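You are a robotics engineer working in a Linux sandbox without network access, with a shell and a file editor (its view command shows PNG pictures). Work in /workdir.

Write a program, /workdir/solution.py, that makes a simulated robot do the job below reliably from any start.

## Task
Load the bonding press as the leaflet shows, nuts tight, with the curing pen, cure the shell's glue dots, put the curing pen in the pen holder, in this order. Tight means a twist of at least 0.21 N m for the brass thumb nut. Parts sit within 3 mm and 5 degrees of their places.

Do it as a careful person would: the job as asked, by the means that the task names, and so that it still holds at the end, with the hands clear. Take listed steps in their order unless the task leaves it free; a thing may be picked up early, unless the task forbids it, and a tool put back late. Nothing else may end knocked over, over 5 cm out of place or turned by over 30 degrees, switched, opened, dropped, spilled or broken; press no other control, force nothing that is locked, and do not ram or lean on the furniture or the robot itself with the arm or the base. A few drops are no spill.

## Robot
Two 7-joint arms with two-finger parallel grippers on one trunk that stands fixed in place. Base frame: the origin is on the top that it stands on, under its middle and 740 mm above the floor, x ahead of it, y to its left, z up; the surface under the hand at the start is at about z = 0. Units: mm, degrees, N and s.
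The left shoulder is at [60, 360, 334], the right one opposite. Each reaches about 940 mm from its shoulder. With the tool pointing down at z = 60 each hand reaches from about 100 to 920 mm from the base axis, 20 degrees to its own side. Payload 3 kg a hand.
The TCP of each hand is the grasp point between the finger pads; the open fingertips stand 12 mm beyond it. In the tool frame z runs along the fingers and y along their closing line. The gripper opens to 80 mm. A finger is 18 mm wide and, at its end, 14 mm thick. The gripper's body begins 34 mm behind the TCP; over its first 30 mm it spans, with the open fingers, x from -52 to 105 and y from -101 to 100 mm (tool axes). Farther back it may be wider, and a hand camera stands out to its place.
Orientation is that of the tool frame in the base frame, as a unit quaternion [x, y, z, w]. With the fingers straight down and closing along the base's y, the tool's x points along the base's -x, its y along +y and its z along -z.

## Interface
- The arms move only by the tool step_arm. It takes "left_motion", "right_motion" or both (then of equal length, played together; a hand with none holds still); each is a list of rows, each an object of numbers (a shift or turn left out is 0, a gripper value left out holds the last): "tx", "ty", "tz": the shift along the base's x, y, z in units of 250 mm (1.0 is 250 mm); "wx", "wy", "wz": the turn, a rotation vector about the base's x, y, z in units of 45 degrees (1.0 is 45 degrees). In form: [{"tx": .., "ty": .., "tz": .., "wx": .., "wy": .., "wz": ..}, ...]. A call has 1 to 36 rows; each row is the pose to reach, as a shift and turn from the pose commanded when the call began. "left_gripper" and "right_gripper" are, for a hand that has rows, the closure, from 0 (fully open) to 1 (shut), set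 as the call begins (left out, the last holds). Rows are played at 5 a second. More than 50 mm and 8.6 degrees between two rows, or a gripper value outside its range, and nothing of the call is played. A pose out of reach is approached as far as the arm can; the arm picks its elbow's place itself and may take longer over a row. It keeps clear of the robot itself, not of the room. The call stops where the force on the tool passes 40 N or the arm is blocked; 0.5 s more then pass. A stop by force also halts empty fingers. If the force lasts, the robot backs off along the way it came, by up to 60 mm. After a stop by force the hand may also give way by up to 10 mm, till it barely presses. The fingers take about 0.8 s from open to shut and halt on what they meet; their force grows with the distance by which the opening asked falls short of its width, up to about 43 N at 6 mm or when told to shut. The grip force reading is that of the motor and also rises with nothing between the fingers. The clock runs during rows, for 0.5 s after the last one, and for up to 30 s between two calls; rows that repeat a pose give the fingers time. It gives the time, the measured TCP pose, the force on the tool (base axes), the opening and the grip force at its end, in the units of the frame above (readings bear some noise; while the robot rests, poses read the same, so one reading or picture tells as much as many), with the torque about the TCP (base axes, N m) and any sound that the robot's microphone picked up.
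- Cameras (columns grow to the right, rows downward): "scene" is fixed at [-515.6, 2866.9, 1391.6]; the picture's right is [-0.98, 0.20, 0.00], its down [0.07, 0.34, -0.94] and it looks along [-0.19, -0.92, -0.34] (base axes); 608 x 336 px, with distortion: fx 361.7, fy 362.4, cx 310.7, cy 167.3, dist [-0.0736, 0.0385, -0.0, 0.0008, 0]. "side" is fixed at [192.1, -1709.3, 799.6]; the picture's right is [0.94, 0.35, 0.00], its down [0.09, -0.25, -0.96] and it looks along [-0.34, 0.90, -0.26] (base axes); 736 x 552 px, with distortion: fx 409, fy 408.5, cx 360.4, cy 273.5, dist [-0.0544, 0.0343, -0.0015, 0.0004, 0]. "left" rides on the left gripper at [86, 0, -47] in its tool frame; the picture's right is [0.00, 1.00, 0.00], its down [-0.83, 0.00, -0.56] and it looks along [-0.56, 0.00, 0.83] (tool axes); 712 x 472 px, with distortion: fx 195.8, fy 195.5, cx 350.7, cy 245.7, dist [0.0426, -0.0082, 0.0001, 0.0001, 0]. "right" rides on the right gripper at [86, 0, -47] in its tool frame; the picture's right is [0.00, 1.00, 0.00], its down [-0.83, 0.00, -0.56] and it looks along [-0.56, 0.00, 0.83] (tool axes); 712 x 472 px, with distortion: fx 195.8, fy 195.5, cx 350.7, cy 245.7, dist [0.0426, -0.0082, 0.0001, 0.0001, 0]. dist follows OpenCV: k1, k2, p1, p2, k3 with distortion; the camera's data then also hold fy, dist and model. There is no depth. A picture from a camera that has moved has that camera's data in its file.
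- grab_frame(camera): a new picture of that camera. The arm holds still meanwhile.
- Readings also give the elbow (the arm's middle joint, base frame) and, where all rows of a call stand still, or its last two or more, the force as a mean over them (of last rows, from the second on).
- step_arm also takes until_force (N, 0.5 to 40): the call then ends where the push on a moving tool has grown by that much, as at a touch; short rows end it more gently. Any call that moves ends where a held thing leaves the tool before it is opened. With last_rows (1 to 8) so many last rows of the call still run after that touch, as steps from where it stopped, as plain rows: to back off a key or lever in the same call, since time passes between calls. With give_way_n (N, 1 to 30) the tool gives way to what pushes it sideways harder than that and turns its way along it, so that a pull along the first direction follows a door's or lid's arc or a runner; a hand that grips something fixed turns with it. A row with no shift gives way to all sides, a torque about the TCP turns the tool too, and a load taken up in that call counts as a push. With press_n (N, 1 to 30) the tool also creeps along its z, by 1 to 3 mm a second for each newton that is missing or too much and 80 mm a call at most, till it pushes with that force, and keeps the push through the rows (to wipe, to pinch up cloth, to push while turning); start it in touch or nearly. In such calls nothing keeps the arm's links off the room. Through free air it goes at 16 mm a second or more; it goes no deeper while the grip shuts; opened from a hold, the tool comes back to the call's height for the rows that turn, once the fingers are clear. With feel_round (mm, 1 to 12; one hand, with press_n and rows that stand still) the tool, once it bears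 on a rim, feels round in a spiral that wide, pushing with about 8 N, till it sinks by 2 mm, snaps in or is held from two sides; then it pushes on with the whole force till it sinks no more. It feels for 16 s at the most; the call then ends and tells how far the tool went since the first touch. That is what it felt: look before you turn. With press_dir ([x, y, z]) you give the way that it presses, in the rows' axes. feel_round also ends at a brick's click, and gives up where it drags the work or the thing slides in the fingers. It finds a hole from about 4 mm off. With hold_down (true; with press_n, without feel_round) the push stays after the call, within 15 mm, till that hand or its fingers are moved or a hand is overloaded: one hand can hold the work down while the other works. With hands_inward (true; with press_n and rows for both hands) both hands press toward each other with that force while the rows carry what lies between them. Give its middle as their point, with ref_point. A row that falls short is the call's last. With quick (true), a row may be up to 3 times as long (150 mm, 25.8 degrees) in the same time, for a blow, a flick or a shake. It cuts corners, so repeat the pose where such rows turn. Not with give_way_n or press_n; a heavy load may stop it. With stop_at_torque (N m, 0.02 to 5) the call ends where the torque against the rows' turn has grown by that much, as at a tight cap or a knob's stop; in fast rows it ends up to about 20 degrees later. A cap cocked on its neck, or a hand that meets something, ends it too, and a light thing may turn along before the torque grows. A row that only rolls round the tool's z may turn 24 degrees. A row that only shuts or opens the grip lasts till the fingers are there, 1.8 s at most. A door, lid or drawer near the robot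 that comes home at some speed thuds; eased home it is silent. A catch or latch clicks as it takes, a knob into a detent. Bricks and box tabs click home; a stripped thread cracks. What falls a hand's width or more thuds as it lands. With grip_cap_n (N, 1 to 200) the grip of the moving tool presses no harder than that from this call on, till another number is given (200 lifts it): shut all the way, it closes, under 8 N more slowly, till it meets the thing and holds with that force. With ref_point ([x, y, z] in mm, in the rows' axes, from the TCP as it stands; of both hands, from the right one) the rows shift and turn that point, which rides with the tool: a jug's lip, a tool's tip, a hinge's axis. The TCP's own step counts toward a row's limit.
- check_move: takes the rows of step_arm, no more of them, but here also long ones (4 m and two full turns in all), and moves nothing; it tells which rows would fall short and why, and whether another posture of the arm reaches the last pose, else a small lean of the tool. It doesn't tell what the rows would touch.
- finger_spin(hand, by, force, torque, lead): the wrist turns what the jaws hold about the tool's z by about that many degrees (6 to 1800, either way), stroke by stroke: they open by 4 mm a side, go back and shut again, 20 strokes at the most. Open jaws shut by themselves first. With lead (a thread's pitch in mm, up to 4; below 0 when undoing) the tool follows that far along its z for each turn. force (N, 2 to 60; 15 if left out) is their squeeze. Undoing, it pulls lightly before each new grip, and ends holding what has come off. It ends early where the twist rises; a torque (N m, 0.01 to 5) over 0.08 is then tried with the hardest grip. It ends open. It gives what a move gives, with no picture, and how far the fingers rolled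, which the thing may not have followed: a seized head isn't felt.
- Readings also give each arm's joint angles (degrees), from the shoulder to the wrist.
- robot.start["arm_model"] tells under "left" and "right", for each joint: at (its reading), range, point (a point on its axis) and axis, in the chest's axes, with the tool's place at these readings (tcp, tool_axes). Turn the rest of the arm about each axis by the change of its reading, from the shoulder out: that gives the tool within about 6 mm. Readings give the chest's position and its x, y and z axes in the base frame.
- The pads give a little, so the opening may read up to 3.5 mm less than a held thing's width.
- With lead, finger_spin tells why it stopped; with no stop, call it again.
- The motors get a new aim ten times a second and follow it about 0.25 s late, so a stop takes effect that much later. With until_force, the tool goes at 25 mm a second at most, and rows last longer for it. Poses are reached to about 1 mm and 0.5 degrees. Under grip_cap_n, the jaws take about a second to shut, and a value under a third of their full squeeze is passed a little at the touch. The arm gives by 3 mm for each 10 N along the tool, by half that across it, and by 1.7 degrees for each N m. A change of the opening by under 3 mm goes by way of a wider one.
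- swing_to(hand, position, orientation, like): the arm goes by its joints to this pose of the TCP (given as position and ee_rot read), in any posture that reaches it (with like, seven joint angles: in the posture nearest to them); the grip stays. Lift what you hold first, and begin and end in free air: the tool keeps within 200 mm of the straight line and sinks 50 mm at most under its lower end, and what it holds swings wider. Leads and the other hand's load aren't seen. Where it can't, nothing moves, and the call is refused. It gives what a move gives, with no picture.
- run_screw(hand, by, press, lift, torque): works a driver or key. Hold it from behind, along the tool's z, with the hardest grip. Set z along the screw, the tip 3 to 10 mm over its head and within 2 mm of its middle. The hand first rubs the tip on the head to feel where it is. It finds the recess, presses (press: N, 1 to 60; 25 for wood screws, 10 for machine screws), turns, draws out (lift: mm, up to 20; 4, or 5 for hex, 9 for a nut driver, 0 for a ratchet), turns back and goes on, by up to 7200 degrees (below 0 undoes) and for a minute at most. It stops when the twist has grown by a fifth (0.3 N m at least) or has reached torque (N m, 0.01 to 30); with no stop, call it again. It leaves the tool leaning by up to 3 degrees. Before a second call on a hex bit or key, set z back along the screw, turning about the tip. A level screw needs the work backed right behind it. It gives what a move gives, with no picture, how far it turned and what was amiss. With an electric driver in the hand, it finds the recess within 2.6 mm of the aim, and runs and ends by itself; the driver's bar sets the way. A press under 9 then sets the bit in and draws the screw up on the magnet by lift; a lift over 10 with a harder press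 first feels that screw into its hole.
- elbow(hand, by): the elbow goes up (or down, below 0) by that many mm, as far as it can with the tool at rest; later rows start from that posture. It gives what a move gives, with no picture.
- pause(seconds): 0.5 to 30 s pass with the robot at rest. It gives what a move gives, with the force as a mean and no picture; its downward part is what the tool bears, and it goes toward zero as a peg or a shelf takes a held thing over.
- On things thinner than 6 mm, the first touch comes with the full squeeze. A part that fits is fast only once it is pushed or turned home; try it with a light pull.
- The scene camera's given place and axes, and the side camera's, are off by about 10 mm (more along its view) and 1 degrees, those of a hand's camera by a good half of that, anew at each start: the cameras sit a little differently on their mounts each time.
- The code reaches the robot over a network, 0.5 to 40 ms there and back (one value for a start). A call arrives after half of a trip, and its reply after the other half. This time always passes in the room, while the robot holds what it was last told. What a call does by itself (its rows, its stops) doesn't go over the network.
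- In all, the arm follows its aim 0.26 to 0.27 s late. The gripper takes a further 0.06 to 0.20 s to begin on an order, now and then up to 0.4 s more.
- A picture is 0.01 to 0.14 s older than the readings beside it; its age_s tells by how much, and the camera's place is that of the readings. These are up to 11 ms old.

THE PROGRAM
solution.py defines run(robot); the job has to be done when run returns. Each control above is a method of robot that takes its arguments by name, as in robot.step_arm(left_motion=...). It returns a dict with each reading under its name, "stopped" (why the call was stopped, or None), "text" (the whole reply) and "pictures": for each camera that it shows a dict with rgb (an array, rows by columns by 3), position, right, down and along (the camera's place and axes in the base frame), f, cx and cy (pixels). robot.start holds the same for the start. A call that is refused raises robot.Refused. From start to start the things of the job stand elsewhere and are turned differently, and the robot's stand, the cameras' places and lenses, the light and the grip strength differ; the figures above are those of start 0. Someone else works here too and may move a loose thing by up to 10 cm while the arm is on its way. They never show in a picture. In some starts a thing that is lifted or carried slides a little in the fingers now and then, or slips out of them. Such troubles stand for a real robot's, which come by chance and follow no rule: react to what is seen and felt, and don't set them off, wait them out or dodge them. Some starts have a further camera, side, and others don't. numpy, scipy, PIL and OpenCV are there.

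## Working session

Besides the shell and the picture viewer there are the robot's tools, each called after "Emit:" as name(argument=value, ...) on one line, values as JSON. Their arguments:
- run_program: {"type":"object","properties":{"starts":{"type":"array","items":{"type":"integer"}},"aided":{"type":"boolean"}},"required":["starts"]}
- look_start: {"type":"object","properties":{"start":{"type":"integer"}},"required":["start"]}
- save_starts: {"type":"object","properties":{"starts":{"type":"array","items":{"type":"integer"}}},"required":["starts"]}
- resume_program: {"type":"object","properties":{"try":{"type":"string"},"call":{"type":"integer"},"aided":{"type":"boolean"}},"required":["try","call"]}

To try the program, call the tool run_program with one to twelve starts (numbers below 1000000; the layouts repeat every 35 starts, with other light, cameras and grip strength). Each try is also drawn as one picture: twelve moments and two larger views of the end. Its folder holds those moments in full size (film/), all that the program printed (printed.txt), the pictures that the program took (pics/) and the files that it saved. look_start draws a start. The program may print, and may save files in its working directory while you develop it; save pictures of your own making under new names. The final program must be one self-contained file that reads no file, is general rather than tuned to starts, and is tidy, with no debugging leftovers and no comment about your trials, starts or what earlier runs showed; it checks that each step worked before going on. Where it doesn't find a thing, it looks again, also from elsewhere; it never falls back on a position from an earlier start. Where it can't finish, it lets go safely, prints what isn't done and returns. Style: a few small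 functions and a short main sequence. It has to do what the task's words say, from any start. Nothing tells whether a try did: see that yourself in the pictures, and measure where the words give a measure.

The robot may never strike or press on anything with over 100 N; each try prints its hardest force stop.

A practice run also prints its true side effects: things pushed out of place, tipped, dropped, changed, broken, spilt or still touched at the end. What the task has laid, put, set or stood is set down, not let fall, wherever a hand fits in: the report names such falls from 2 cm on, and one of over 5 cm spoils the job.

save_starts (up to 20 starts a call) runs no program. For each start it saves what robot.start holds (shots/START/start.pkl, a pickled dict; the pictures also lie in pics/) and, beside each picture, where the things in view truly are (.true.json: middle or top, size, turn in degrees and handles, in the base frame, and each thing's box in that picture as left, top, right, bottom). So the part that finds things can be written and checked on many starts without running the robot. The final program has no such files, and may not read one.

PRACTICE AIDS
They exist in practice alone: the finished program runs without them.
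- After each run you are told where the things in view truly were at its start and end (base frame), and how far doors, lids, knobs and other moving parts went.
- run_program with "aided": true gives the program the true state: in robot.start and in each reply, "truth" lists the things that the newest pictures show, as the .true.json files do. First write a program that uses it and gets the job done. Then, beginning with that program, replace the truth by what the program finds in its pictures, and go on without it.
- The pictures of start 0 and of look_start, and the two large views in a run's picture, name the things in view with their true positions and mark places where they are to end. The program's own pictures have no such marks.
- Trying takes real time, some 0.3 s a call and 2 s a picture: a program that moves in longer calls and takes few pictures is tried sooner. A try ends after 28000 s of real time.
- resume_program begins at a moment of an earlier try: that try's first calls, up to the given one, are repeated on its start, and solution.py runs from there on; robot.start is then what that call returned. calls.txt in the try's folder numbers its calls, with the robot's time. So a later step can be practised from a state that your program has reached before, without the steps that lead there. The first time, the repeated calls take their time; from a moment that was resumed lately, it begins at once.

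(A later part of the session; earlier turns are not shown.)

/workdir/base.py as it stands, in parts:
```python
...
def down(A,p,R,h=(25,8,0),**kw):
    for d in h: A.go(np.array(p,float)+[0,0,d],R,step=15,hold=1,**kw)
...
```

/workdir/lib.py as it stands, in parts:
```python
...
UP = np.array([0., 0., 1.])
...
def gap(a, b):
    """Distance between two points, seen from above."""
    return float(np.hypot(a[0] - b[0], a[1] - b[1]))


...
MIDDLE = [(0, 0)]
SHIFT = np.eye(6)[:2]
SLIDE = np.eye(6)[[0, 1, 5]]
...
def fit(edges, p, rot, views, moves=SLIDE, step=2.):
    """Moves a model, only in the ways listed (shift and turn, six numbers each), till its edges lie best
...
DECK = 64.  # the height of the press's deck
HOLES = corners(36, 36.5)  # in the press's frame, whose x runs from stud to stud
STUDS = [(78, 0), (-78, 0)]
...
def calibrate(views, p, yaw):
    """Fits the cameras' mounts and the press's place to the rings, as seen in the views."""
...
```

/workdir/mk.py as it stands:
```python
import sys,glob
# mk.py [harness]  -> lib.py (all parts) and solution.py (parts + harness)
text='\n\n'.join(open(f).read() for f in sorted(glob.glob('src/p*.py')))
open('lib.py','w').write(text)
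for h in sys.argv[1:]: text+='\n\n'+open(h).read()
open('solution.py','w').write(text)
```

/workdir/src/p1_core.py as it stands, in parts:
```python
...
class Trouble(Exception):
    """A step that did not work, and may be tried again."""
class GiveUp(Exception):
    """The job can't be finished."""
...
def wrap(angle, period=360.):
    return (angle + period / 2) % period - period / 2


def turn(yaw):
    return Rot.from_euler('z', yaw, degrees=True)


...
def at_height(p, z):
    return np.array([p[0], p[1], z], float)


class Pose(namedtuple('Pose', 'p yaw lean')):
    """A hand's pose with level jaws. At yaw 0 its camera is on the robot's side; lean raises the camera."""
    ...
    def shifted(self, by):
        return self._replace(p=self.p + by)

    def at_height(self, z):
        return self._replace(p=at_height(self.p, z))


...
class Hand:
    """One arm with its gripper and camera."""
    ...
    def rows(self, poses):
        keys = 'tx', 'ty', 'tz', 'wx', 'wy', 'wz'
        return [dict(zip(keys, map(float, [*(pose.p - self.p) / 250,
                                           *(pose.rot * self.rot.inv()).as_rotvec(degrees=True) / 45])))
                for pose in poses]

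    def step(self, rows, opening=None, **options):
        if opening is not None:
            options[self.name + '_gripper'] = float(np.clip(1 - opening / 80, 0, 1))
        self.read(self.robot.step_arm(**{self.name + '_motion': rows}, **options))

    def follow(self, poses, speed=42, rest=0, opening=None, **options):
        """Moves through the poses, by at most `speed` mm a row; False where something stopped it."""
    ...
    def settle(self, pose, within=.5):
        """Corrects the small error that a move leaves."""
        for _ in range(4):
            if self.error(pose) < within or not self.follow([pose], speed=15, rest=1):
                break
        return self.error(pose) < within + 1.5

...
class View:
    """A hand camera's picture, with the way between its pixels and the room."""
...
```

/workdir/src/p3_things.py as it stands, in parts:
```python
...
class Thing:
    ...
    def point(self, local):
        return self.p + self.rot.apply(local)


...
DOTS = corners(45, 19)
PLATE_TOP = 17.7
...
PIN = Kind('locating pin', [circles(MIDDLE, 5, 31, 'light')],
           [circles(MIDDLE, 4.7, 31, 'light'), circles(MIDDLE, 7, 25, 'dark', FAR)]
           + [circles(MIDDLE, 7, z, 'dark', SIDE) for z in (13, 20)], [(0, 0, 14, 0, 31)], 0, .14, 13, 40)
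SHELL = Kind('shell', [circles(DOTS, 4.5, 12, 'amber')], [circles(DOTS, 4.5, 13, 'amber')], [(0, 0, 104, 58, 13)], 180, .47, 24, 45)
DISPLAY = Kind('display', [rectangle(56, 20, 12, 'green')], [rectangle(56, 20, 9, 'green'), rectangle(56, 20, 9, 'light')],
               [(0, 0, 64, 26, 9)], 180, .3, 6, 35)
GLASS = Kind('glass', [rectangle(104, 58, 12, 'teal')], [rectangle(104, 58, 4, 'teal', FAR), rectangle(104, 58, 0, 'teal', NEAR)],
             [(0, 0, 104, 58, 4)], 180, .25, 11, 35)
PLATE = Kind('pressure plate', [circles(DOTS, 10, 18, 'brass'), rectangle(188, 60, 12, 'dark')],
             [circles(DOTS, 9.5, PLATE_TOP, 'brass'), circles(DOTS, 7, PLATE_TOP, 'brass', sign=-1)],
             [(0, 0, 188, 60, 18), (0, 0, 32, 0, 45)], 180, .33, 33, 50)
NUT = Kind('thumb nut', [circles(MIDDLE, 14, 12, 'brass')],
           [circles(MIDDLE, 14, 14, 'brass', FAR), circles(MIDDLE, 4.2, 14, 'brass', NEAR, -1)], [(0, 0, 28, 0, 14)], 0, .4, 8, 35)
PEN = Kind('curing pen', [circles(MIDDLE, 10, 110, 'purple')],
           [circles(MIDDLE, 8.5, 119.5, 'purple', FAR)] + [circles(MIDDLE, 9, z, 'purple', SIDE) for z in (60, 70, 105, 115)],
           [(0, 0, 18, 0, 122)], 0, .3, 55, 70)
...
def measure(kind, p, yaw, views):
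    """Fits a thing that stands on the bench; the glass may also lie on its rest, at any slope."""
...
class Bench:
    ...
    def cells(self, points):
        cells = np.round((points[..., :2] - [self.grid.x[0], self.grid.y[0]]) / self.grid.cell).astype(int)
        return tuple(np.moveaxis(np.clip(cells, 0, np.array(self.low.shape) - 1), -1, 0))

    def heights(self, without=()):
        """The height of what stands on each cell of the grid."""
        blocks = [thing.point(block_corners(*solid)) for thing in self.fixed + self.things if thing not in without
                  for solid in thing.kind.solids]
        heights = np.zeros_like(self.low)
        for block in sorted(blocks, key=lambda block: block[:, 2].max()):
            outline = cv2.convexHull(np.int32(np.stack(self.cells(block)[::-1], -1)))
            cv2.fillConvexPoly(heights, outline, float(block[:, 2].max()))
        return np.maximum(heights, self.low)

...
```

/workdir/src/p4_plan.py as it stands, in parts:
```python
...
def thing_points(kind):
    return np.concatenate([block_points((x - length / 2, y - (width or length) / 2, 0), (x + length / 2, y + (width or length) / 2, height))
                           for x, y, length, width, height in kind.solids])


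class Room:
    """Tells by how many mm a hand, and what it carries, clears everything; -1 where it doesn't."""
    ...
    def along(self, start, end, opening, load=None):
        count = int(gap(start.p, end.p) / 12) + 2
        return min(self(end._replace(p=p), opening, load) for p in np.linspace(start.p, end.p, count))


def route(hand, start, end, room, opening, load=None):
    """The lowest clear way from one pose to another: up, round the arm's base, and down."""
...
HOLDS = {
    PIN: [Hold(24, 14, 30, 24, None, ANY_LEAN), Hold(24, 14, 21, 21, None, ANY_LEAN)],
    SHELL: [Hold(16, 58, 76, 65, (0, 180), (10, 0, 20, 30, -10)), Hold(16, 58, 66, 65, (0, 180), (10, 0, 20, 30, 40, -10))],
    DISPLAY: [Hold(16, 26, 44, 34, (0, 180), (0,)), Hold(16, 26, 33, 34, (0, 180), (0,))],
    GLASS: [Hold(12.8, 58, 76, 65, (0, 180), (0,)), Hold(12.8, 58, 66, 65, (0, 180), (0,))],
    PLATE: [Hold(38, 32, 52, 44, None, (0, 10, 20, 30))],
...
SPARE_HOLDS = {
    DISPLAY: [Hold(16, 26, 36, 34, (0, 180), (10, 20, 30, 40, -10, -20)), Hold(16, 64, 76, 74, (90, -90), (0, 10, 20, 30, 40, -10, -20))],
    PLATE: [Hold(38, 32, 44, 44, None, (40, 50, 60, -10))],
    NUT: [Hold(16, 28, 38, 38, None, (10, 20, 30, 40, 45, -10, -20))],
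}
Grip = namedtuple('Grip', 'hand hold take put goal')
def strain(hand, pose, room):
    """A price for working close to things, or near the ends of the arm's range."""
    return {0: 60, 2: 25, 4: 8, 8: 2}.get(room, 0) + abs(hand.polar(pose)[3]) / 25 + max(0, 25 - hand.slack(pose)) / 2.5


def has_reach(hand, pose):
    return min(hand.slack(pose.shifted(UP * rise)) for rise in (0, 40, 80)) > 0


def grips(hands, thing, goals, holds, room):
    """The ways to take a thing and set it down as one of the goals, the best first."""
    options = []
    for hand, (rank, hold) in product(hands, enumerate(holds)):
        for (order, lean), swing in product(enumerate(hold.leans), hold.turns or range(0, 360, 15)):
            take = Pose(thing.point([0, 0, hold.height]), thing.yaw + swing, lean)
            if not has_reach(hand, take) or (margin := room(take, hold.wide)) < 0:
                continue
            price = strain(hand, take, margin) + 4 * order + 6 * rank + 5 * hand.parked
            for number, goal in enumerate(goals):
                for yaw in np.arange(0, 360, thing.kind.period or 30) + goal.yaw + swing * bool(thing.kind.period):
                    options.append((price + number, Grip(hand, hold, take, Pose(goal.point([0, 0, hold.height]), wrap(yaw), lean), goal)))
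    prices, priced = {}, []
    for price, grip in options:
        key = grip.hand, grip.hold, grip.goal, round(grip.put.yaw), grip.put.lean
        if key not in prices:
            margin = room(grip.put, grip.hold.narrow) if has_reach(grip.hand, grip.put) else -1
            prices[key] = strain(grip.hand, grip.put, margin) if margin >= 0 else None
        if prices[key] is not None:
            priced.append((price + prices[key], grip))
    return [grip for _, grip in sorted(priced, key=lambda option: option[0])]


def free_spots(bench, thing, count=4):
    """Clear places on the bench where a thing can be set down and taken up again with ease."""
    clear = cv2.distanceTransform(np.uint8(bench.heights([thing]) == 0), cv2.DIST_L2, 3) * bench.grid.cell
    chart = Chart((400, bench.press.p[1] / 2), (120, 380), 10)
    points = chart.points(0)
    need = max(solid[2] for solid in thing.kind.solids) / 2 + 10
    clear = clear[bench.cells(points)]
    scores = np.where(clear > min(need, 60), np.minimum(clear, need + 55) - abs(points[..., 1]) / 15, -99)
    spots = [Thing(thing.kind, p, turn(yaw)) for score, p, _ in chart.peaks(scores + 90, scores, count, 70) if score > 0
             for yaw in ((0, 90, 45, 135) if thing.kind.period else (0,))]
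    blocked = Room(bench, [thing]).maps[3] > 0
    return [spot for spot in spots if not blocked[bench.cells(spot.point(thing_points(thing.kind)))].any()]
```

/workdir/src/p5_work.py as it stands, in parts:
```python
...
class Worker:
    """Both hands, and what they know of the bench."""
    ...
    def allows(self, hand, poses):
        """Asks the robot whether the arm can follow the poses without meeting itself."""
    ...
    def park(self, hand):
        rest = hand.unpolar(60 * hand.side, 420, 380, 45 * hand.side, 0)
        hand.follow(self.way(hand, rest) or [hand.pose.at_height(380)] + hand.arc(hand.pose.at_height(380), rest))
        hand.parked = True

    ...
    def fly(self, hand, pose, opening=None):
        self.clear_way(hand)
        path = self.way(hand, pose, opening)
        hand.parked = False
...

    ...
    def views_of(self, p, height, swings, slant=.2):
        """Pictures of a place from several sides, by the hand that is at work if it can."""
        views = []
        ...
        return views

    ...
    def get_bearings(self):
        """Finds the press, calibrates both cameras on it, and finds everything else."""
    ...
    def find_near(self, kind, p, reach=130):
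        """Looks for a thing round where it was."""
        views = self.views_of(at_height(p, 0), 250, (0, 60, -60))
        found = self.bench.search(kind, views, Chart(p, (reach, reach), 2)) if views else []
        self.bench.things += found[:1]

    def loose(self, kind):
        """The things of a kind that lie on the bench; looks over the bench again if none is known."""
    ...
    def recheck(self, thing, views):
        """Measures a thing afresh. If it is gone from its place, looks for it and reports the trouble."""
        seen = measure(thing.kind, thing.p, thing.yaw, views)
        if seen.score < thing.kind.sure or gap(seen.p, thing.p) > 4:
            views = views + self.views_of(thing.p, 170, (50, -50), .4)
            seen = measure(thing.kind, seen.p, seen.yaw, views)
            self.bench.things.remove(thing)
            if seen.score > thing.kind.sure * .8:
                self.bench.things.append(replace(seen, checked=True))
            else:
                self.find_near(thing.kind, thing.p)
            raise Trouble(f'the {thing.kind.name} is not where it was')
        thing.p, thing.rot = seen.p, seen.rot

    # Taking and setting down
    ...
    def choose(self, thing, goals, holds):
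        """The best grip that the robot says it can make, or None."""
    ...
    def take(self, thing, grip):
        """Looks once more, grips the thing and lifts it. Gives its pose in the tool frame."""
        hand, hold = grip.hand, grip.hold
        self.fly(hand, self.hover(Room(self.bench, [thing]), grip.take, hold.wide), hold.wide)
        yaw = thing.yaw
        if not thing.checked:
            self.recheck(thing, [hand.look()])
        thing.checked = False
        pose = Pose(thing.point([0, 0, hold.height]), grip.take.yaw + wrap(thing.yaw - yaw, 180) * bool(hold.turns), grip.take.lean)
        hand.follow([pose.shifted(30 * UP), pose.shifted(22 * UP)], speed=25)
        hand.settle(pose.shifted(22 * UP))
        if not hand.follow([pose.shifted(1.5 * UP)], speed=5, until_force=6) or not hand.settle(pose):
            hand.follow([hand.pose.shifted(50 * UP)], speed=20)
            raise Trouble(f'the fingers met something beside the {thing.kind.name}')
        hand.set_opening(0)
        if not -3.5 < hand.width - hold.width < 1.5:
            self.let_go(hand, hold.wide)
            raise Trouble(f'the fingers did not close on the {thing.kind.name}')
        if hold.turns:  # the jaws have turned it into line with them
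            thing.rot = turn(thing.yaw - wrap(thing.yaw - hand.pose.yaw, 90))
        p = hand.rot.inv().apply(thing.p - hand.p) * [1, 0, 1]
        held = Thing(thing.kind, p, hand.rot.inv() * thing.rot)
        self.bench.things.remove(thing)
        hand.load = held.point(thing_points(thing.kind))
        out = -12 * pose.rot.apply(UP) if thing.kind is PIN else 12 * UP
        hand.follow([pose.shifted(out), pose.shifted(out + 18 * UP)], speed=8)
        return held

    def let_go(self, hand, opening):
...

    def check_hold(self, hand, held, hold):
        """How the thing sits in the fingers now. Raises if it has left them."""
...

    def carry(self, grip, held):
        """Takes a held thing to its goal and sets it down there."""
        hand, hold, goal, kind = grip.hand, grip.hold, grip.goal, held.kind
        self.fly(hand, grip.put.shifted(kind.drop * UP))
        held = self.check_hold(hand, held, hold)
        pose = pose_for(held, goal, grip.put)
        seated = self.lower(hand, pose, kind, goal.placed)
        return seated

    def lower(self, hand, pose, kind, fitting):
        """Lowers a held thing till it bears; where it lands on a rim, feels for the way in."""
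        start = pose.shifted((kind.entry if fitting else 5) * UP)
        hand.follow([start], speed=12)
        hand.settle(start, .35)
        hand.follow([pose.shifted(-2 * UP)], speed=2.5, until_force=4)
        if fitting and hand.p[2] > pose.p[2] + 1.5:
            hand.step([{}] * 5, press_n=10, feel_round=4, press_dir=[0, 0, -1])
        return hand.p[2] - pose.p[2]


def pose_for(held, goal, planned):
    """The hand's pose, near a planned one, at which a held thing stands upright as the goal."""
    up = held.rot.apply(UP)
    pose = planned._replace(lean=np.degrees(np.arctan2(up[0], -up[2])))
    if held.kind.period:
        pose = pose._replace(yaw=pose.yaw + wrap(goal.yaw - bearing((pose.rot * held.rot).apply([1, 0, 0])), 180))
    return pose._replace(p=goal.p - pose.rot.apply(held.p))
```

```bash
cd /workdir; python - <<'E'
s=open('src/p4_plan.py').read()
a=s.index("def grips("); b=s.index("def free_spots")
s=s[:a]+'''def takes(hands, thing, holds, room):
    """The ways to take hold of a thing, each with its price."""
    for hand, (rank, hold) in product(hands, enumerate(holds)):
        for (order, lean), swing in product(enumerate(hold.leans), hold.turns or range(0, 360, 15)):
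            pose = Pose(thing.point([0, 0, hold.height]), thing.yaw + swing, lean)
            if has_reach(hand, pose) and (margin := room(pose, hold.wide)) >= 0:
                yield strain(hand, pose, margin) + 4 * order + 6 * rank + 5 * hand.parked, hand, hold, pose


def grips(hands, thing, goals, holds, room):
    """The ways to take a thing and set it down as one of the goals, the best first."""
    prices, options = {}, []
    for (price, hand, hold, take), (number, goal) in product(takes(hands, thing, holds, room), enumerate(goals)):
        start = take.yaw - thing.yaw + goal.yaw if thing.kind.period else 0
        for yaw in start + np.arange(0, 360, thing.kind.period or 30):
            put = Pose(goal.point([0, 0, hold.height]), wrap(yaw), take.lean)
            key = hand, hold, goal, round(put.yaw), put.lean
            if key not in prices:
                margin = room(put, hold.narrow) if has_reach(hand, put) else -1
                prices[key] = strain(hand, put, margin) if margin >= 0 else None
            if prices[key] is not None:
                options.append((price + prices[key] + number, Grip(hand, hold, take, put, goal)))
    return [grip for _, grip in sorted(options, key=lambda option: option[0])]


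def slides(bench, hands, thing):
    """The straight ways on which a thing can be slid to where it is easily gripped, the best first."""
    room, outline, options = Room(bench, [thing]), thing.point(thing_points(thing.kind)), []
    downhill = at_height(thing.rot.apply(UP), 0)
    for way in map(heading, range(0, 360, 20)):
        start = least = room.maps[1][bench.cells(outline)].sum()
        for length in range(10, 220, 10):
            touching = room.maps[1][bench.cells(outline + length * way)].sum()
            if touching > least + start / 10 or not bench.on_top(thing.p + length * way):
                break
            least = min(least, touching)
            moved = Thing(thing.kind, at_height(thing.p + length * way, 0), turn(thing.yaw))
            if (length > 25 and touching == 0 and all(gap(moved.p, hand.base) > 280 for hand in hands)
                    and any(price < 22 for price, *_ in takes(hands, moved, HOLDS[thing.kind][:1], room))):
                options.append((length - 250 * way @ downhill, (length + 10) * way))
                break
    return [shift for _, shift in sorted(options, key=lambda option: option[0])]


def touches(hands, thing, shift, room):
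    """The poses in which the fingertips can bear on a thing all the way, as (hand, opening, pose), the best first."""
    (_, _, length, width, top), *_ = thing.kind.solids
    local = thing.rot.inv().apply(shift / np.linalg.norm(shift))
    spots = {PLATE: [(x, 0) for x in (35, -35, 75, -75)], NUT: MIDDLE, SHELL: [(x, 0) for x in (0, 45, -45)],
             DISPLAY: [(x, 0) for x in (0, 22, -22)], GLASS: [(local[0] * 15, local[1] * 10)]}[thing.kind]
    opening, options = 30 * (thing.kind is GLASS), []
    for hand, (rank, spot), lean, swing in product(hands, enumerate(spots), (0, 15, 30, -15, 45, 55)[:1 if opening else 6],
                                                   (90, -90) if opening else range(0, 360, 20)):
        pose = Pose(thing.point([*spot, 3 if thing.kind is SHELL and not rank else top]), thing.yaw + swing, lean)
        pose = pose.shifted(pose.rot.apply([9 * np.sign(lean), 0, -12]))
        ends = pose.shifted(2 * UP), pose.shifted(2 * UP + shift)
        if all(has_reach(hand, end) for end in ends) and (margin := room.along(*ends, opening)) >= 0:
            options.append((strain(hand, pose, margin) + abs(lean) / 3 + 3 * bool(rank) + 5 * hand.parked, (hand, opening, pose)))
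    return [touch for _, touch in sorted(options, key=lambda option: option[0])]


'''+s[b:]
open('src/p4_plan.py','w').write(s)
s=open('src/p3_things.py').read()
s=s.replace('''    def heights(self''','''    def on_top(self, p):
        return self.top.x[0] + 60 < p[0] < self.top.x[-1] - 60 and self.top.y[0] + 60 < p[1] < self.top.y[-1] - 60

    def heights(self''')
open('src/p3_things.py','w').write(s)
s=open('src/p5_work.py').read()
a=s.index("    def carry("); b=s.index("    def lower(")
s=s[:a]+'''    def carry(self, grip, held):
        """Takes a held thing to its goal and lowers it there; tells whether it got all the way down."""
        hand, kind = grip.hand, held.kind
        over = grip.put.shifted(kind.drop * UP)
        for _ in range(2):
            self.fly(hand, over)
            held = hand.held = self.check_hold(hand, held, grip.hold)
            pose = pose_for(held, grip.goal, grip.put)
            if self.lower(hand, pose, kind, grip.goal.placed) < 1.8:
                return
            hand.follow([hand.pose.at_height(over.p[2])], speed=10)
        raise Trouble(f'the {kind.name} would not go into its place')

    def set_aside(self, grip, held):
        self.carry(grip, held)
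        self.let_go(grip.hand, grip.hold.narrow)
        self.bench.things.append(replace(grip.goal))

    def slide(self, thing):
        """Bears on a thing with the fingertips and slides it into the open."""
        room, refusals = Room(self.bench, [thing]), 0
        for shift in slides(self.bench, self.hands, thing)[:6]:
            for hand, opening, pose in touches(self.hands, thing, shift, room)[:40]:
                near, hover = pose.shifted(25 * UP), self.hover(room, pose, opening)
                there = route(hand, hand.pose, hover, room, opening)
                if there and self.allows(hand, there + [near, pose, pose.shifted(shift / 2), pose.shifted(shift)]):
                    self.fly(hand, hover, opening)
                    self.recheck(thing, [hand.look()])
                    hand.follow([near], speed=25)
                    hand.settle(near, 1.)
                    hand.follow([pose.shifted(-12 * UP)], speed=3, until_force=2)
                    steps = int(np.linalg.norm(shift) / 4) + 1
                    for count in np.diff([*range(0, steps, 33), steps]):
                        path = [hand.pose.shifted(shift * max(k, 0) / steps) for k in range(-2, count + 1)]
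                        hand.step(hand.rows(path), press_n=11, press_dir=[0, 0, -1])
                    hand.follow([hand.pose.shifted(40 * UP)], speed=12)
                    self.bench.things.remove(thing)
                    return self.find_near(thing.kind, thing.p + shift * .7)
        raise GiveUp(f'no hand can get at the {thing.kind.name}')

    def bring_out(self, thing):
        """Moves a thing that can't be taken straight to its place to where it can."""
        grip = lies_flat(thing) and self.choose(thing, free_spots(self.bench, thing), HOLDS[thing.kind] + SPARE_HOLDS.get(thing.kind, []))
        if grip:
            self.set_aside(grip, self.take(thing, grip))
        elif thing.kind in (PIN, PEN):
            raise GiveUp(f'no hand can get at a {thing.kind.name}')
        else:
            self.slide(thing)

    def fetch(self, kind, goal):
        """Brings a thing of a kind to its goal and keeps hold of it."""
        while True:
            thing = min(self.loose(kind), key=lambda thing: gap(thing.p, goal.p))
            if grip := lies_flat(thing) and self.choose(thing, [goal], HOLDS[kind]):
                self.carry(grip, self.take(thing, grip))
                return grip
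            self.bring_out(thing)

'''+s[b:]
s+='''

def lies_flat(thing):
    return thing.tilt < 4
'''
s=s.replace("""        if not thing.checked:
            self.recheck(thing, [hand.look()])
        thing.checked = False
""","""        self.recheck(thing, [hand.look()])
""")
s=s.replace('''        seen = measure(thing.kind, thing.p, thing.yaw, views)
        if seen.score < thing.kind.sure or gap(seen.p, thing.p) > 4:
            views = views + self.views_of(thing.p, 170, (50, -50), .4)
            seen = measure(thing.kind, seen.p, seen.yaw, views)
            self.bench.things.remove(thing)
            if seen.score > thing.kind.sure * .8:
                self.bench.things.append(replace(seen, checked=True))
            else:
                self.find_near(thing.kind, thing.p)
            raise Trouble(f'the {thing.kind.name} is not where it was')
        thing.p, thing.rot = seen.p, seen.rot
''','''        kind = thing.kind
        p, rot, score = fit(kind.edges, thing.p, thing.rot, views, SLIDE if kind.period else SHIFT)
        if score > kind.sure and gap(p, thing.p) < 3.5:
            thing.p, thing.rot = p, rot
        elif not (thing.checked and score > kind.sure / 3):
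            self.bench.things.remove(thing)
            self.find_near(kind, thing.p)
            raise Trouble(f'the {kind.name} is not where it was')
        thing.checked = False
''')
s=s.replace('''        self.bench.things += found[:1]
''','''        for thing in found:
            close = self.views_of(thing.p, 160, (40, -40), .3) if kind in (PIN, GLASS) else []
            self.bench.things.append(replace(measure(kind, thing.p, thing.yaw, close + views), checked=True))
''')
open('src/p5_work.py','w').write(s)
E
cat > src/p6_job.py <<'E'
# ---------------------------------------------------------------- the job

SHELL_FLOOR, SHELL_RIM, GLASS_TOP = DECK + 3, DECK + 13, DECK + 17
STUD_START = 106.  # the foot of a nut that rests on a stud's tip
NUT_SEAT = GLASS_TOP + PLATE_TOP
PITCH = 1.25
TWIST = .3  # N m


def seat(worker, kind, spot, z):
    press = worker.bench.press
    return Thing(kind, press.point([*spot, z]), press.rot, placed=True)


def retry(step, *arguments):
    for _ in range(8):
        try:
            return step(*arguments)
        except Trouble as trouble:
            print('trying again:', trouble)
            arguments[0].recover()
    raise GiveUp(f'it kept going wrong')


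def load_part(worker, goal, short=0.):
    grip = worker.fetch(goal.kind, replace(goal, p=goal.p + short * UP))
    worker.let_go(grip.hand, grip.hold.narrow)
    worker.bench.things.append(goal)
    view = grip.hand.look()


def spin(hand, by, torque=None):
    limit = {'torque': torque} if torque else {}
    hand.read(hand.robot.finger_spin(hand=hand.name, by=by, lead=PITCH, **limit))


def start_nut(worker, goal):
    grip = worker.fetch(NUT, goal)
    hand = grip.hand
    z = hand.p[2] - hand.held.p[2]
    spin(hand, 900)
    spin(hand, 800)
    goal.p[2] = hand.p[2] - grip.hold.height
    worker.let_go(hand, grip.hold.narrow)
    worker.bench.things.append(goal)
    return grip


def tighten(worker, grip):
    hand, nut = grip.hand, grip.goal
    pose = grip.put.at_height(nut.p[2] + grip.hold.height)
    worker.fly(hand, pose.shifted(40 * UP), grip.hold.narrow)
    hand.settle(pose.shifted(20 * UP))
    hand.follow([pose], speed=5, until_force=6)
    hand.settle(pose)
    for _ in range(3):
        spin(hand, 720, TWIST)
        if hand.stopped:
            break
    nut.p[2] = hand.p[2] - grip.hold.height
    worker.let_go(hand, grip.hold.narrow)


def cure(worker):
    pen, = worker.loose(PEN)
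    home = replace(pen, placed=True)
    spots = [seat(worker, PEN, dot, NUT_SEAT + 10) for dot in DOTS]
    grip = worker.choose(pen, spots[:1], HOLDS[PEN])
    hand = grip.hand
    held = worker.take(pen, grip)
    hand.follow([hand.pose.shifted(40 * UP)], speed=10)
    for spot in spots:
        pose = pose_for(held, spot, grip.put)
        worker.fly(hand, pose.shifted(45 * UP))
        held = worker.check_hold(hand, held, grip.hold)
        hand.follow([pose], speed=8, until_force=5)
        hand.settle(pose)
        hand.look()
        hand.read(worker.robot.pause(seconds=4.5))
        hand.follow([pose.shifted(45 * UP)], speed=15)
    home.p = pen.p
    worker.carry(grip._replace(put=grip.take, goal=home), held)
    worker.let_go(hand, grip.hold.narrow)
    worker.bench.things.append(home)
    hand.look()
    worker.views_of(worker.bench.press.p + UP * NUT_SEAT, 130, (0,), 0)


def run(robot):
    worker = Worker(robot)
    try:
        worker.get_bearings()
        for hole in HOLES:
            retry(load_part, worker, seat(worker, PIN, hole, DECK - 10))
        retry(load_part, worker, seat(worker, SHELL, MIDDLE[0], DECK))
        retry(load_part, worker, seat(worker, DISPLAY, MIDDLE[0], SHELL_FLOOR), 7.)
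        retry(load_part, worker, seat(worker, GLASS, MIDDLE[0], SHELL_RIM))
        retry(load_part, worker, seat(worker, PLATE, MIDDLE[0], GLASS_TOP))
        nuts = [retry(start_nut, worker, seat(worker, NUT, stud, STUD_START)) for stud in STUDS]
        for grip in nuts[::-1] + nuts[1:]:
            tighten(worker, grip)
        cure(worker)
    except (GiveUp, Trouble) as reason:
        print('not done:', reason)
    for hand in worker.hands:
        if not hand.parked:
            worker.park(hand)
E
python - <<'E'
s=open('src/p5_work.py').read()
s=s.replace("    def lower(self","""    def recover(self):
        for hand in self.hands:
            if hand.load is not None:
                raise GiveUp('holding')

    def lower(self""")
s=s.replace("""        hand.follow([pose.shifted(-2 * UP)], speed=2.5""","""        hand.follow([pose.shifted((0 if kind is DISPLAY and fitting else -2) * UP)], speed=2.5""")
open('src/p5_work.py','w').write(s)
E
cat > h_log.py <<'E'
# ---- development log
import time, pickle, traceback
np.set_printoptions(precision=1, suppress=True, linewidth=200)
LOG = open('log.txt', 'w'); DEPTH = [0]; TRUTH = []; PICS = []; T0 = time.time(); CLOCK = [0]
TN = {'locating pin': 'locating pin', 'shell': 'grey cover shell', 'display': 'green display', 'glass': 'cover glass',
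      'pressure plate': 'black pressure plate', 'thumb nut': 'brass thumb nut', 'curing pen': 'curing pen'}
def say(*a): print(f'{CLOCK[0]:5.0f} ' + ' ' * DEPTH[0] + ' '.join(map(str, a)), file=LOG, flush=True)
def brief(x):
    if isinstance(x, Pose): return f'({x.p[0]:.1f},{x.p[1]:.1f},{x.p[2]:.1f} y{wrap(x.yaw):.0f} l{x.lean:.0f})'
    if isinstance(x, Thing): return f'<{x.kind.name.split()[-1]} {x.p} y{x.yaw:.1f} t{x.tilt:.1f} s{x.score:.2f} m{x.mark:.2f}>'
    if isinstance(x, Grip): return f'[{x.hand.name[0]} w{x.hold.wide} {brief(x.take)}->{brief(x.put)}]'
    if isinstance(x, (Hand, Kind)): return x.name
    if isinstance(x, (Worker, Bench, Room, Chart, Hold)): return ''
    if isinstance(x, View): return f'#{x.number}'
    if isinstance(x, (float, np.floating)): return f'{x:.2f}'
    if isinstance(x, Rot): return ''
    if isinstance(x, (list, tuple)): return '[' + ' '.join(brief(y) for y in x[:6]) + ']'
    return str(x)
def truth_of(kind, p):
    ts = [t for t in TRUTH if t['name'] == TN.get(kind.name)]
    if not ts: return ''
    t = min(ts, key=lambda t: np.linalg.norm(np.array(t['centre']) - p))
    return f"TRUE{t['centre']} y{t['yaw']} t{t['tilt']} z{t['foot_top_z']}"
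def traced(owner, name, after=None):
    f = getattr(owner, name) if owner else globals()[name]
    def g(*a, **k):
        say(name, *filter(None, map(brief, a))); DEPTH[0] += 1
        try: r = f(*a, **k)
        except (Trouble, GiveUp) as e: say('!!', name, e); raise
        finally: DEPTH[0] -= 1
        note = after(r, *a) if after else ''
        if r is not None or note: say(' ->', brief(r) if r is not None else '', note)
        return r
    setattr(owner, name, g) if owner else globals().__setitem__(name, g)
_look = Hand.look
def look(h):
    r = h.robot.grab_frame(camera=h.name); v = View(r['pictures'][h.name], h); v.number = len(PICS); TRUTH[:] = r.get('truth', [])
    p = dict(v.picture); p['rgb'] = cv2.imencode('.png', p['rgb'])[1]
    PICS.append((h.name, p, tuple(h.pose), h.rot.as_quat(), h.width, list(TRUTH), None if h.load is None else (h.held.kind.name, h.held.p, h.held.rot.as_quat()) if getattr(h, 'held', None) else None))
    return v
Hand.look = look
_read = Hand.read
def read(h, reply):
    _read(h, reply); CLOCK[0] = reply['clock']
    far = [l[:200] for l in reply['text'].split('\n') if 'out of reach' in l]
    if h.stopped or far: say('STOP', h.name[0], brief(h.pose), 'F', reply[h.name + '_wrist_force'], (h.stopped or '')[:90], *far, reply[h.name + '_joint angles'] if far else '')
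Hand.read = read
_take = Worker.take
def take(w, thing, grip):
    r = grip.hand.held = _take(w, thing, grip); return r
Worker.take = take
traced(Worker, 'recheck', lambda r, w, t, v: brief(t) + truth_of(t.kind, t.p))
traced(Worker, 'take', lambda r, w, t, g: f'width {g.hand.width}')
traced(Worker, 'check_hold', lambda r, w, h, held, hold: f'#{len(PICS)-1} w{h.width} centre {h.p + h.rot.apply(r.point([0,0,max(s[4] for s in r.kind.solids)/2]))} ' + truth_of(held.kind, h.p))
traced(Worker, 'lower', lambda r, w, h, *a: brief(h.pose) + f" F{h.reply[h.name + '_wrist_force']}")
traced(Worker, 'get_bearings', lambda r, w: '\n'.join(map(brief, w.bench.fixed[:1] + w.bench.fixed[4:] + w.bench.things)) + str([h.mount for h in w.hands]) + str(calibrate.info))
for n in ('choose', 'slide', 'find_near', 'survey', 'park'): traced(Worker, n)
traced(Bench, 'search')
traced(None, 'load_part', lambda r, w, g, *a: f'#{len(PICS)-1} ' + truth_of(g.kind, g.p))
traced(None, 'spin', lambda r, h, *a: brief(h.pose) + f" rolled {h.reply.get('fingers rolled')} w{h.width}")
for n in ('start_nut', 'tighten', 'cure'): traced(None, n)
_W = Worker.__init__
def W(w, robot): _W(w, robot); globals()['WORKER'] = w
Worker.__init__ = W
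_run = run
def run(robot):
    try: _run(robot)
    except Exception: say(traceback.format_exc()); print(traceback.format_exc()[-600:])
    say('END', round(time.time() - T0))
    pickle.dump((PICS, {h.name: (h.mount, h.white) for h in WORKER.hands}), open('pics.pkl', 'wb'))
E
python mk.py h_log.py; python -c "import lib"
```

```text
(no output)
```

Emit:
run_program(starts=[2], aided=true)

```text
start 2: the program ran to its end; ended at 293 s after 224 calls; force stops 0; side effects: bp pin is still touched; picture: runs/019_start2/film.png
truly, at the start (base frame, mm): locating pin middle [346.0, 423.0, 16.0], turned -41.0 degrees; locating pin middle [458.0, -27.0, 16.0], turned -25.0 degrees; locating pin middle [448.0, -94.0, 16.0], turned 165.0 degrees; grey cover shell middle [419.0, 109.0, 7.0], turned -164.0 degrees; green display middle [372.0, 306.0, 5.0], turned 90.0 degrees; cover glass middle [443.0, 226.0, 16.0], turned -94.0 degrees; black pressure plate middle [458.0, -380.0, 23.0], turned -86.0 degrees; brass thumb nut middle [475.0, -183.0, 7.0], turned -135.0 degrees; brass thumb nut middle [334.0, -330.0, 7.0], turned -105.0 degrees; curing pen middle [390.0, -420.0, 67.0], turned -90.0 degrees; pen holder top [390.0, -420.0, 6.0], turned -90.0 degrees; leaflet middle [619.0, -6.0, 133.0], turned -87.0 degrees
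truly, at the end (base frame, mm): locating pin middle [272.0, 726.0, 372.0], turned 48.0 degrees; locating pin middle [238.0, -14.0, 70.0], turned -131.0 degrees; locating pin middle [312.0, -14.0, 70.0], turned -120.0 degrees; grey cover shell middle [419.0, 109.0, 7.0], turned -164.0 degrees; green display middle [372.0, 306.0, 5.0], turned 90.0 degrees; cover glass middle [443.0, 226.0, 16.0], turned -94.0 degrees; black pressure plate middle [458.0, -380.0, 23.0], turned -86.0 degrees; brass thumb nut middle [475.0, -183.0, 7.0], turned -135.0 degrees; brass thumb nut middle [334.0, -330.0, 7.0], turned -105.0 degrees; curing pen middle [390.0, -420.0, 67.0], turned -90.0 degrees; pen holder top [390.0, -420.0, 6.0], turned -90.0 degrees
trying again: the locating pin is not where it was
trying again: the locating pin is not where it was
trying again: the locating pin would not go into its place
not done: holding
```

```bash
cd /workdir; cut -c1-190 runs/019_start2/log.txt | head -150
```

```text
    0 get_bearings
    2  survey [[45 330 20] [18 480 15] [0 330 20] [-14 480 15] [-45 520 15] [-40 330 20]]
    2   park right
   22   park left
   46   -> [#0 #1 #2 #3 #4 #5] 
   61  park right
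   87  search leaflet [#0 #1 #2 #3 #4 #5]
   87   -> [<leaflet [524.8 -12.5   0. ] y-86.9 t0.0 s0.47 m0.39>] 
   87  search card [#0 #1 #2 #3 #4 #5]
   87   -> [<card [ 535.5 -385.     0. ] y-90.0 t0.0 s0.75 m1.11>] 
   87  search curing pen [#0 #1 #2 #3 #4 #5]
   87   -> [<pen [ 389.9 -420.1    6. ] y0.0 t0.0 s0.77 m0.61>] 
   87  search pressure plate [#0 #1 #2 #3 #4 #5]
   87   -> [<plate [ 457.5 -379.7    0. ] y94.4 t0.0 s0.40 m0.59>] 
   87  search shell [#0 #1 #2 #3 #4 #5]
   87   -> [<shell [419.4 109.4   0. ] y16.0 t0.0 s0.59 m0.64>] 
   87  search display [#0 #1 #2 #3 #4 #5]
   87   -> [<display [371.5 306.4   0. ] y90.2 t0.0 s0.48 m0.70>] 
   87  search thumb nut [#0 #1 #2 #3 #4 #5]
   87   -> [<nut [ 333.5 -330.2    0. ] y0.0 t0.0 s0.87 m0.81> <nut [ 474.3 -183.7    0. ] y0.0 t0.0 s0.79 m0.76>] 
   87  search glass [#0 #1 #2 #3 #4 #5]
   87   -> [<glass [443.  226.   13.2] y86.3 t2.2 s0.44 m0.54>] 
   87  search locating pin [#0 #1 #2 #3 #4 #5]
   87   -> [<pin [447.9 -94.9   0. ] y0.0 t0.0 s0.27 m0.69> <pin [457.4 -27.9   0. ] y0.0 t0.0 s0.25 m0.69> <pin [346. 423.   0.] y0.0 t0.0 s0.23 m0.69> <pin [129.8 210.9   0. ] y0.0 t0.0 s0
   87  ->  <press [274.9 -49.7   0. ] y90.0 t0.0 s0.00 m0.00>
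<leaflet [524.8 -12.5   0. ] y-86.9 t0.0 s0.47 m0.39>
<card [ 535.5 -385.     0. ] y-90.0 t0.0 s0.75 m1.11>
<holder [ 389.9 -420.1    6. ] y0.0 t0.0 s0.00 m0.00>
<pen [ 389.9 -420.1    6. ] y0.0 t0.0 s0.77 m0.61>
<plate [ 457.5 -379.7    0. ] y94.4 t0.0 s0.40 m0.59>
<shell [419.4 109.4   0. ] y16.0 t0.0 s0.59 m0.64>
<display [371.5 306.4   0. ] y90.2 t0.0 s0.48 m0.70>
<nut [ 333.5 -330.2    0. ] y0.0 t0.0 s0.87 m0.81>
<nut [ 474.3 -183.7    0. ] y0.0 t0.0 s0.79 m0.76>
<glass [443.  226.   13.2] y86.3 t2.2 s0.44 m0.54>
<pin [447.9 -94.9   0. ] y0.0 t0.0 s0.27 m0.69>
<pin [457.4 -27.9   0. ] y0.0 t0.0 s0.25 m0.69>
<pin [346. 423.   0.] y0.0 t0.0 s0.23 m0.69>
<pin [129.8 210.9   0. ] y0.0 t0.0 s0.11 m0.27>[array([ 3. , -0.8,  3.3, -0.1,  0.1,  0.1]), array([ 2.6, -2.8,  2.6, -0.3, -0.1,  0.6])](np.float64(0.07473424829842656), np.float64(0.0), 14
   87 load_part <pin [238.4 -13.8  54. ] y90.0 t0.0 s0.00 m0.00>
   87  choose <pin [457.4 -27.9   0. ] y0.0 t0.0 s0.25 m0.69> [<pin [238.4 -13.8  54. ] y90.0 t0.0 s0.00 m0.00>] [ ]
   87   -> [l w30 (457.4,-27.9,24.0 y-15 l10)->(238.4,-13.8,78.0 y-120 l10)] 
   87  take <pin [457.4 -27.9   0. ] y0.0 t0.0 s0.25 m0.69> [l w30 (457.4,-27.9,24.0 y-15 l10)->(238.4,-13.8,78.0 y-120 l10)]
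  121   recheck <pin [457.4 -27.9   0. ] y0.0 t0.0 s0.25 m0.69> [#22]
  121    find_near locating pin [457.4 -27.9   0. ]
  131     search locating pin [#23 #24 #25]
  131      -> [<pin [457.2 -27.9   0. ] y0.0 t0.0 s0.18 m0.63>] 
  140    !! recheck the locating pin is not where it was
  140   !! take the locating pin is not where it was
  140  !! load_part the locating pin is not where it was
  140 load_part <pin [238.4 -13.8  54. ] y90.0 t0.0 s0.00 m0.00>
  140  choose <pin [457.2 -27.6   0. ] y0.0 t0.0 s0.14 m0.00> [<pin [238.4 -13.8  54. ] y90.0 t0.0 s0.00 m0.00>] [ ]
  140   -> [l w30 (457.2,-27.6,24.0 y-15 l10)->(238.4,-13.8,78.0 y-120 l10)] 
  140  take <pin [457.2 -27.6   0. ] y0.0 t0.0 s0.14 m0.00> [l w30 (457.2,-27.6,24.0 y-15 l10)->(238.4,-13.8,78.0 y-120 l10)]
  148   recheck <pin [457.2 -27.6   0. ] y0.0 t0.0 s0.14 m0.00> [#28]
  148    ->  <pin [457.2 -27.6   0. ] y0.0 t0.0 s0.14 m0.00>TRUE[458.0, -27.0, 16.0] y-25.0 t0 z[0.0, 31.0]
  161   -> <pin [-5.2 -0.  23.7] y164.9 t169.7 s0.00 m0.00> width 13.2
  165  check_hold left <pin [-5.2 -0.  23.7] y164.9 t169.7 s0.00 m0.00>
  165   -> <pin [-5.2 -0.  23.7] y164.9 t169.7 s0.00 m0.00> #29 w13.2 centre [237.9 -15.3 108.5] TRUE[238.0, -15.0, 109.0] y-130.0 t1 z[93.0, 124.0]
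  165  lower left (238.8,-13.0,78.2 y-120 l10) locating pin True
  172   STOP l (238.7,-13.1,77.8 y-120 l10) F [0.1, -0.1, 0.5] stopped in row 7 (left hand): the force on the tool changed by as much as was asked; the c 
  172   -> -0.40 (238.7,-13.1,77.8 y-120 l10) F[0.1, -0.1, 0.5]
  176  ->  #30 TRUE[238.0, -14.0, 70.0] y-131.0 t0 z[54.0, 85.0]
  176 load_part <pin [311.4 -13.7  54. ] y90.0 t0.0 s0.00 m0.00>
  176  choose <pin [447.9 -94.9   0. ] y0.0 t0.0 s0.27 m0.69> [<pin [311.4 -13.7  54. ] y90.0 t0.0 s0.00 m0.00>] [ ]
  176   -> [l w30 (447.9,-94.9,24.0 y-135 l10)->(311.4,-13.7,78.0 y-60 l10)] 
  176  take <pin [447.9 -94.9   0. ] y0.0 t0.0 s0.27 m0.69> [l w30 (447.9,-94.9,24.0 y-135 l10)->(311.4,-13.7,78.0 y-60 l10)]
  179   recheck <pin [447.9 -94.9   0. ] y0.0 t0.0 s0.27 m0.69> [#31]
  179    ->  <pin [447.7 -94.1   0. ] y0.0 t0.0 s0.27 m0.69>TRUE[448.0, -94.0, 16.0] y165.0 t0 z[0.0, 31.0]
  191   -> <pin [-3.7 -0.  23.7] y45.5 t170.0 s0.00 m0.00> width 13.3
  194  check_hold left <pin [-3.7 -0.  23.7] y45.5 t170.0 s0.00 m0.00>
  194   -> <pin [-3.7 -0.  23.7] y45.5 t170.0 s0.00 m0.00> #32 w13.3 centre [310.8 -14.9 110.1] TRUE[311.0, -15.0, 110.0] y-120.0 t0 z[94.0, 125.0]
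  194  lower left (311.6,-14.1,78.0 y-60 l10) locating pin True
  201   STOP l (312.2,-14.2,78.0 y-60 l10) F [-1.2, -0.1, -0.3] stopped in row 7 (left hand): the force on the tool changed by as much as was asked; the c 
  201   -> -0.00 (312.2,-14.2,78.0 y-60 l10) F[-1.2, -0.1, -0.3]
  205  ->  #33 TRUE[312.0, -14.0, 70.0] y-120.0 t0 z[54.0, 85.0]
  205 load_part <pin [311.4 -85.7  54. ] y90.0 t0.0 s0.00 m0.00>
  205  choose <pin [129.8 210.9   0. ] y0.0 t0.0 s0.11 m0.27> [<pin [311.4 -85.7  54. ] y90.0 t0.0 s0.00 m0.00>] [ ]
  205   park left
  213  choose <pin [129.8 210.9   0. ] y0.0 t0.0 s0.11 m0.27> [<pin [410.   -4.9   0. ] y0.0 t0.0 s0.00 m0.00> <pin [410.  -74.9   0. ] y0.0 t0.0 s0.00 m0.00> <pin [ 380.  -204.9    0. ] y0.
  213   -> [l w30 (129.8,210.9,24.0 y-75 l40)->(380.0,-204.9,24.0 y-120 l40)] 
  213  take <pin [129.8 210.9   0. ] y0.0 t0.0 s0.11 m0.27> [l w30 (129.8,210.9,24.0 y-75 l40)->(380.0,-204.9,24.0 y-120 l40)]
  231   recheck <pin [129.8 210.9   0. ] y0.0 t0.0 s0.11 m0.27> [#34]
  231    find_near locating pin [129.8 210.9   0. ]
  238     search locating pin [#35 #36 #37]
  238      -> [] 
  238    !! recheck the locating pin is not where it was
  238   !! take the locating pin is not where it was
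  238  !! load_part the locating pin is not where it was
  238 load_part <pin [311.4 -85.7  54. ] y90.0 t0.0 s0.00 m0.00>
  238  choose <pin [346. 423.   0.] y0.0 t0.0 s0.23 m0.69> [<pin [311.4 -85.7  54. ] y90.0 t0.0 s0.00 m0.00>] [ ]
  238   -> [l w30 (346.0,423.0,24.0 y-30 l10)->(311.4,-85.7,78.0 y0 l10)] 
  238  take <pin [346. 423.   0.] y0.0 t0.0 s0.23 m0.69> [l w30 (346.0,423.0,24.0 y-30 l10)->(311.4,-85.7,78.0 y0 l10)]
  243   recheck <pin [346. 423.   0.] y0.0 t0.0 s0.23 m0.69> [#38]
  243    ->  <pin [345.8 422.6   0. ] y0.0 t0.0 s0.23 m0.69>TRUE[346.0, 423.0, 16.0] y-41.0 t0 z[0.0, 31.0]
  253   -> <pin [-4.2  0.  23.7] y149.5 t169.6 s0.00 m0.00> width 13.2
  258  check_hold left <pin [-4.2  0.  23.7] y149.5 t169.6 s0.00 m0.00>
  258   -> <pin [-4.2  0.  23.7] y149.5 t169.6 s0.00 m0.00> #39 w13.2 centre [310.4 -85.9 111.4] TRUE[311.0, -86.0, 109.0] y-11.0 t1 z[94.0, 125.0]
  258  lower left (311.6,-85.7,78.1 y0 l10) locating pin True
  265   STOP l (311.3,-85.6,80.0 y0 l10) F [0.0, -0.1, -0.6] stopped in row 6 (left hand): the force on the tool changed by as much as was asked; the c 
  271   STOP l (309.2,-86.5,80.3 y0 l10) F [-2.3, 0.7, 1.2] stopped in row 5 (left hand): it sank and bears again, or is held from two sides; the comm 
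  271   -> 2.20 (309.2,-86.5,80.3 y0 l10) F[-2.3, 0.7, 1.2]
  274  check_hold left <pin [-4.2  0.  23.7] y149.5 t169.6 s0.00 m0.00>
  274   -> <pin [-4.2  0.  23.7] y149.5 t169.6 s0.00 m0.00> #40 w13.2 centre [311.9 -85.5 109.7] TRUE[313.0, -86.0, 108.0] y-11.0 t6 z[92.0, 124.0]
  274  lower left (311.6,-85.7,78.1 y0 l10) locating pin True
  280   STOP l (311.5,-85.3,89.4 y-0 l10) F [0.3, -0.6, 1.4] stopped in row 3 (left hand): the force on the tool changed by as much as was asked; the c 
  284   STOP l (309.9,-85.5,80.0 y0 l11) F [0.0, 0.8, 1.1] stopped in row 5 (left hand): it sank and bears again, or is held from two sides; the comm 
  284   -> 1.90 (309.9,-85.5,80.0 y0 l11) F[0.0, 0.8, 1.1]
  285  !! load_part the locating pin would not go into its place
  285 park left
  293 END 314
```

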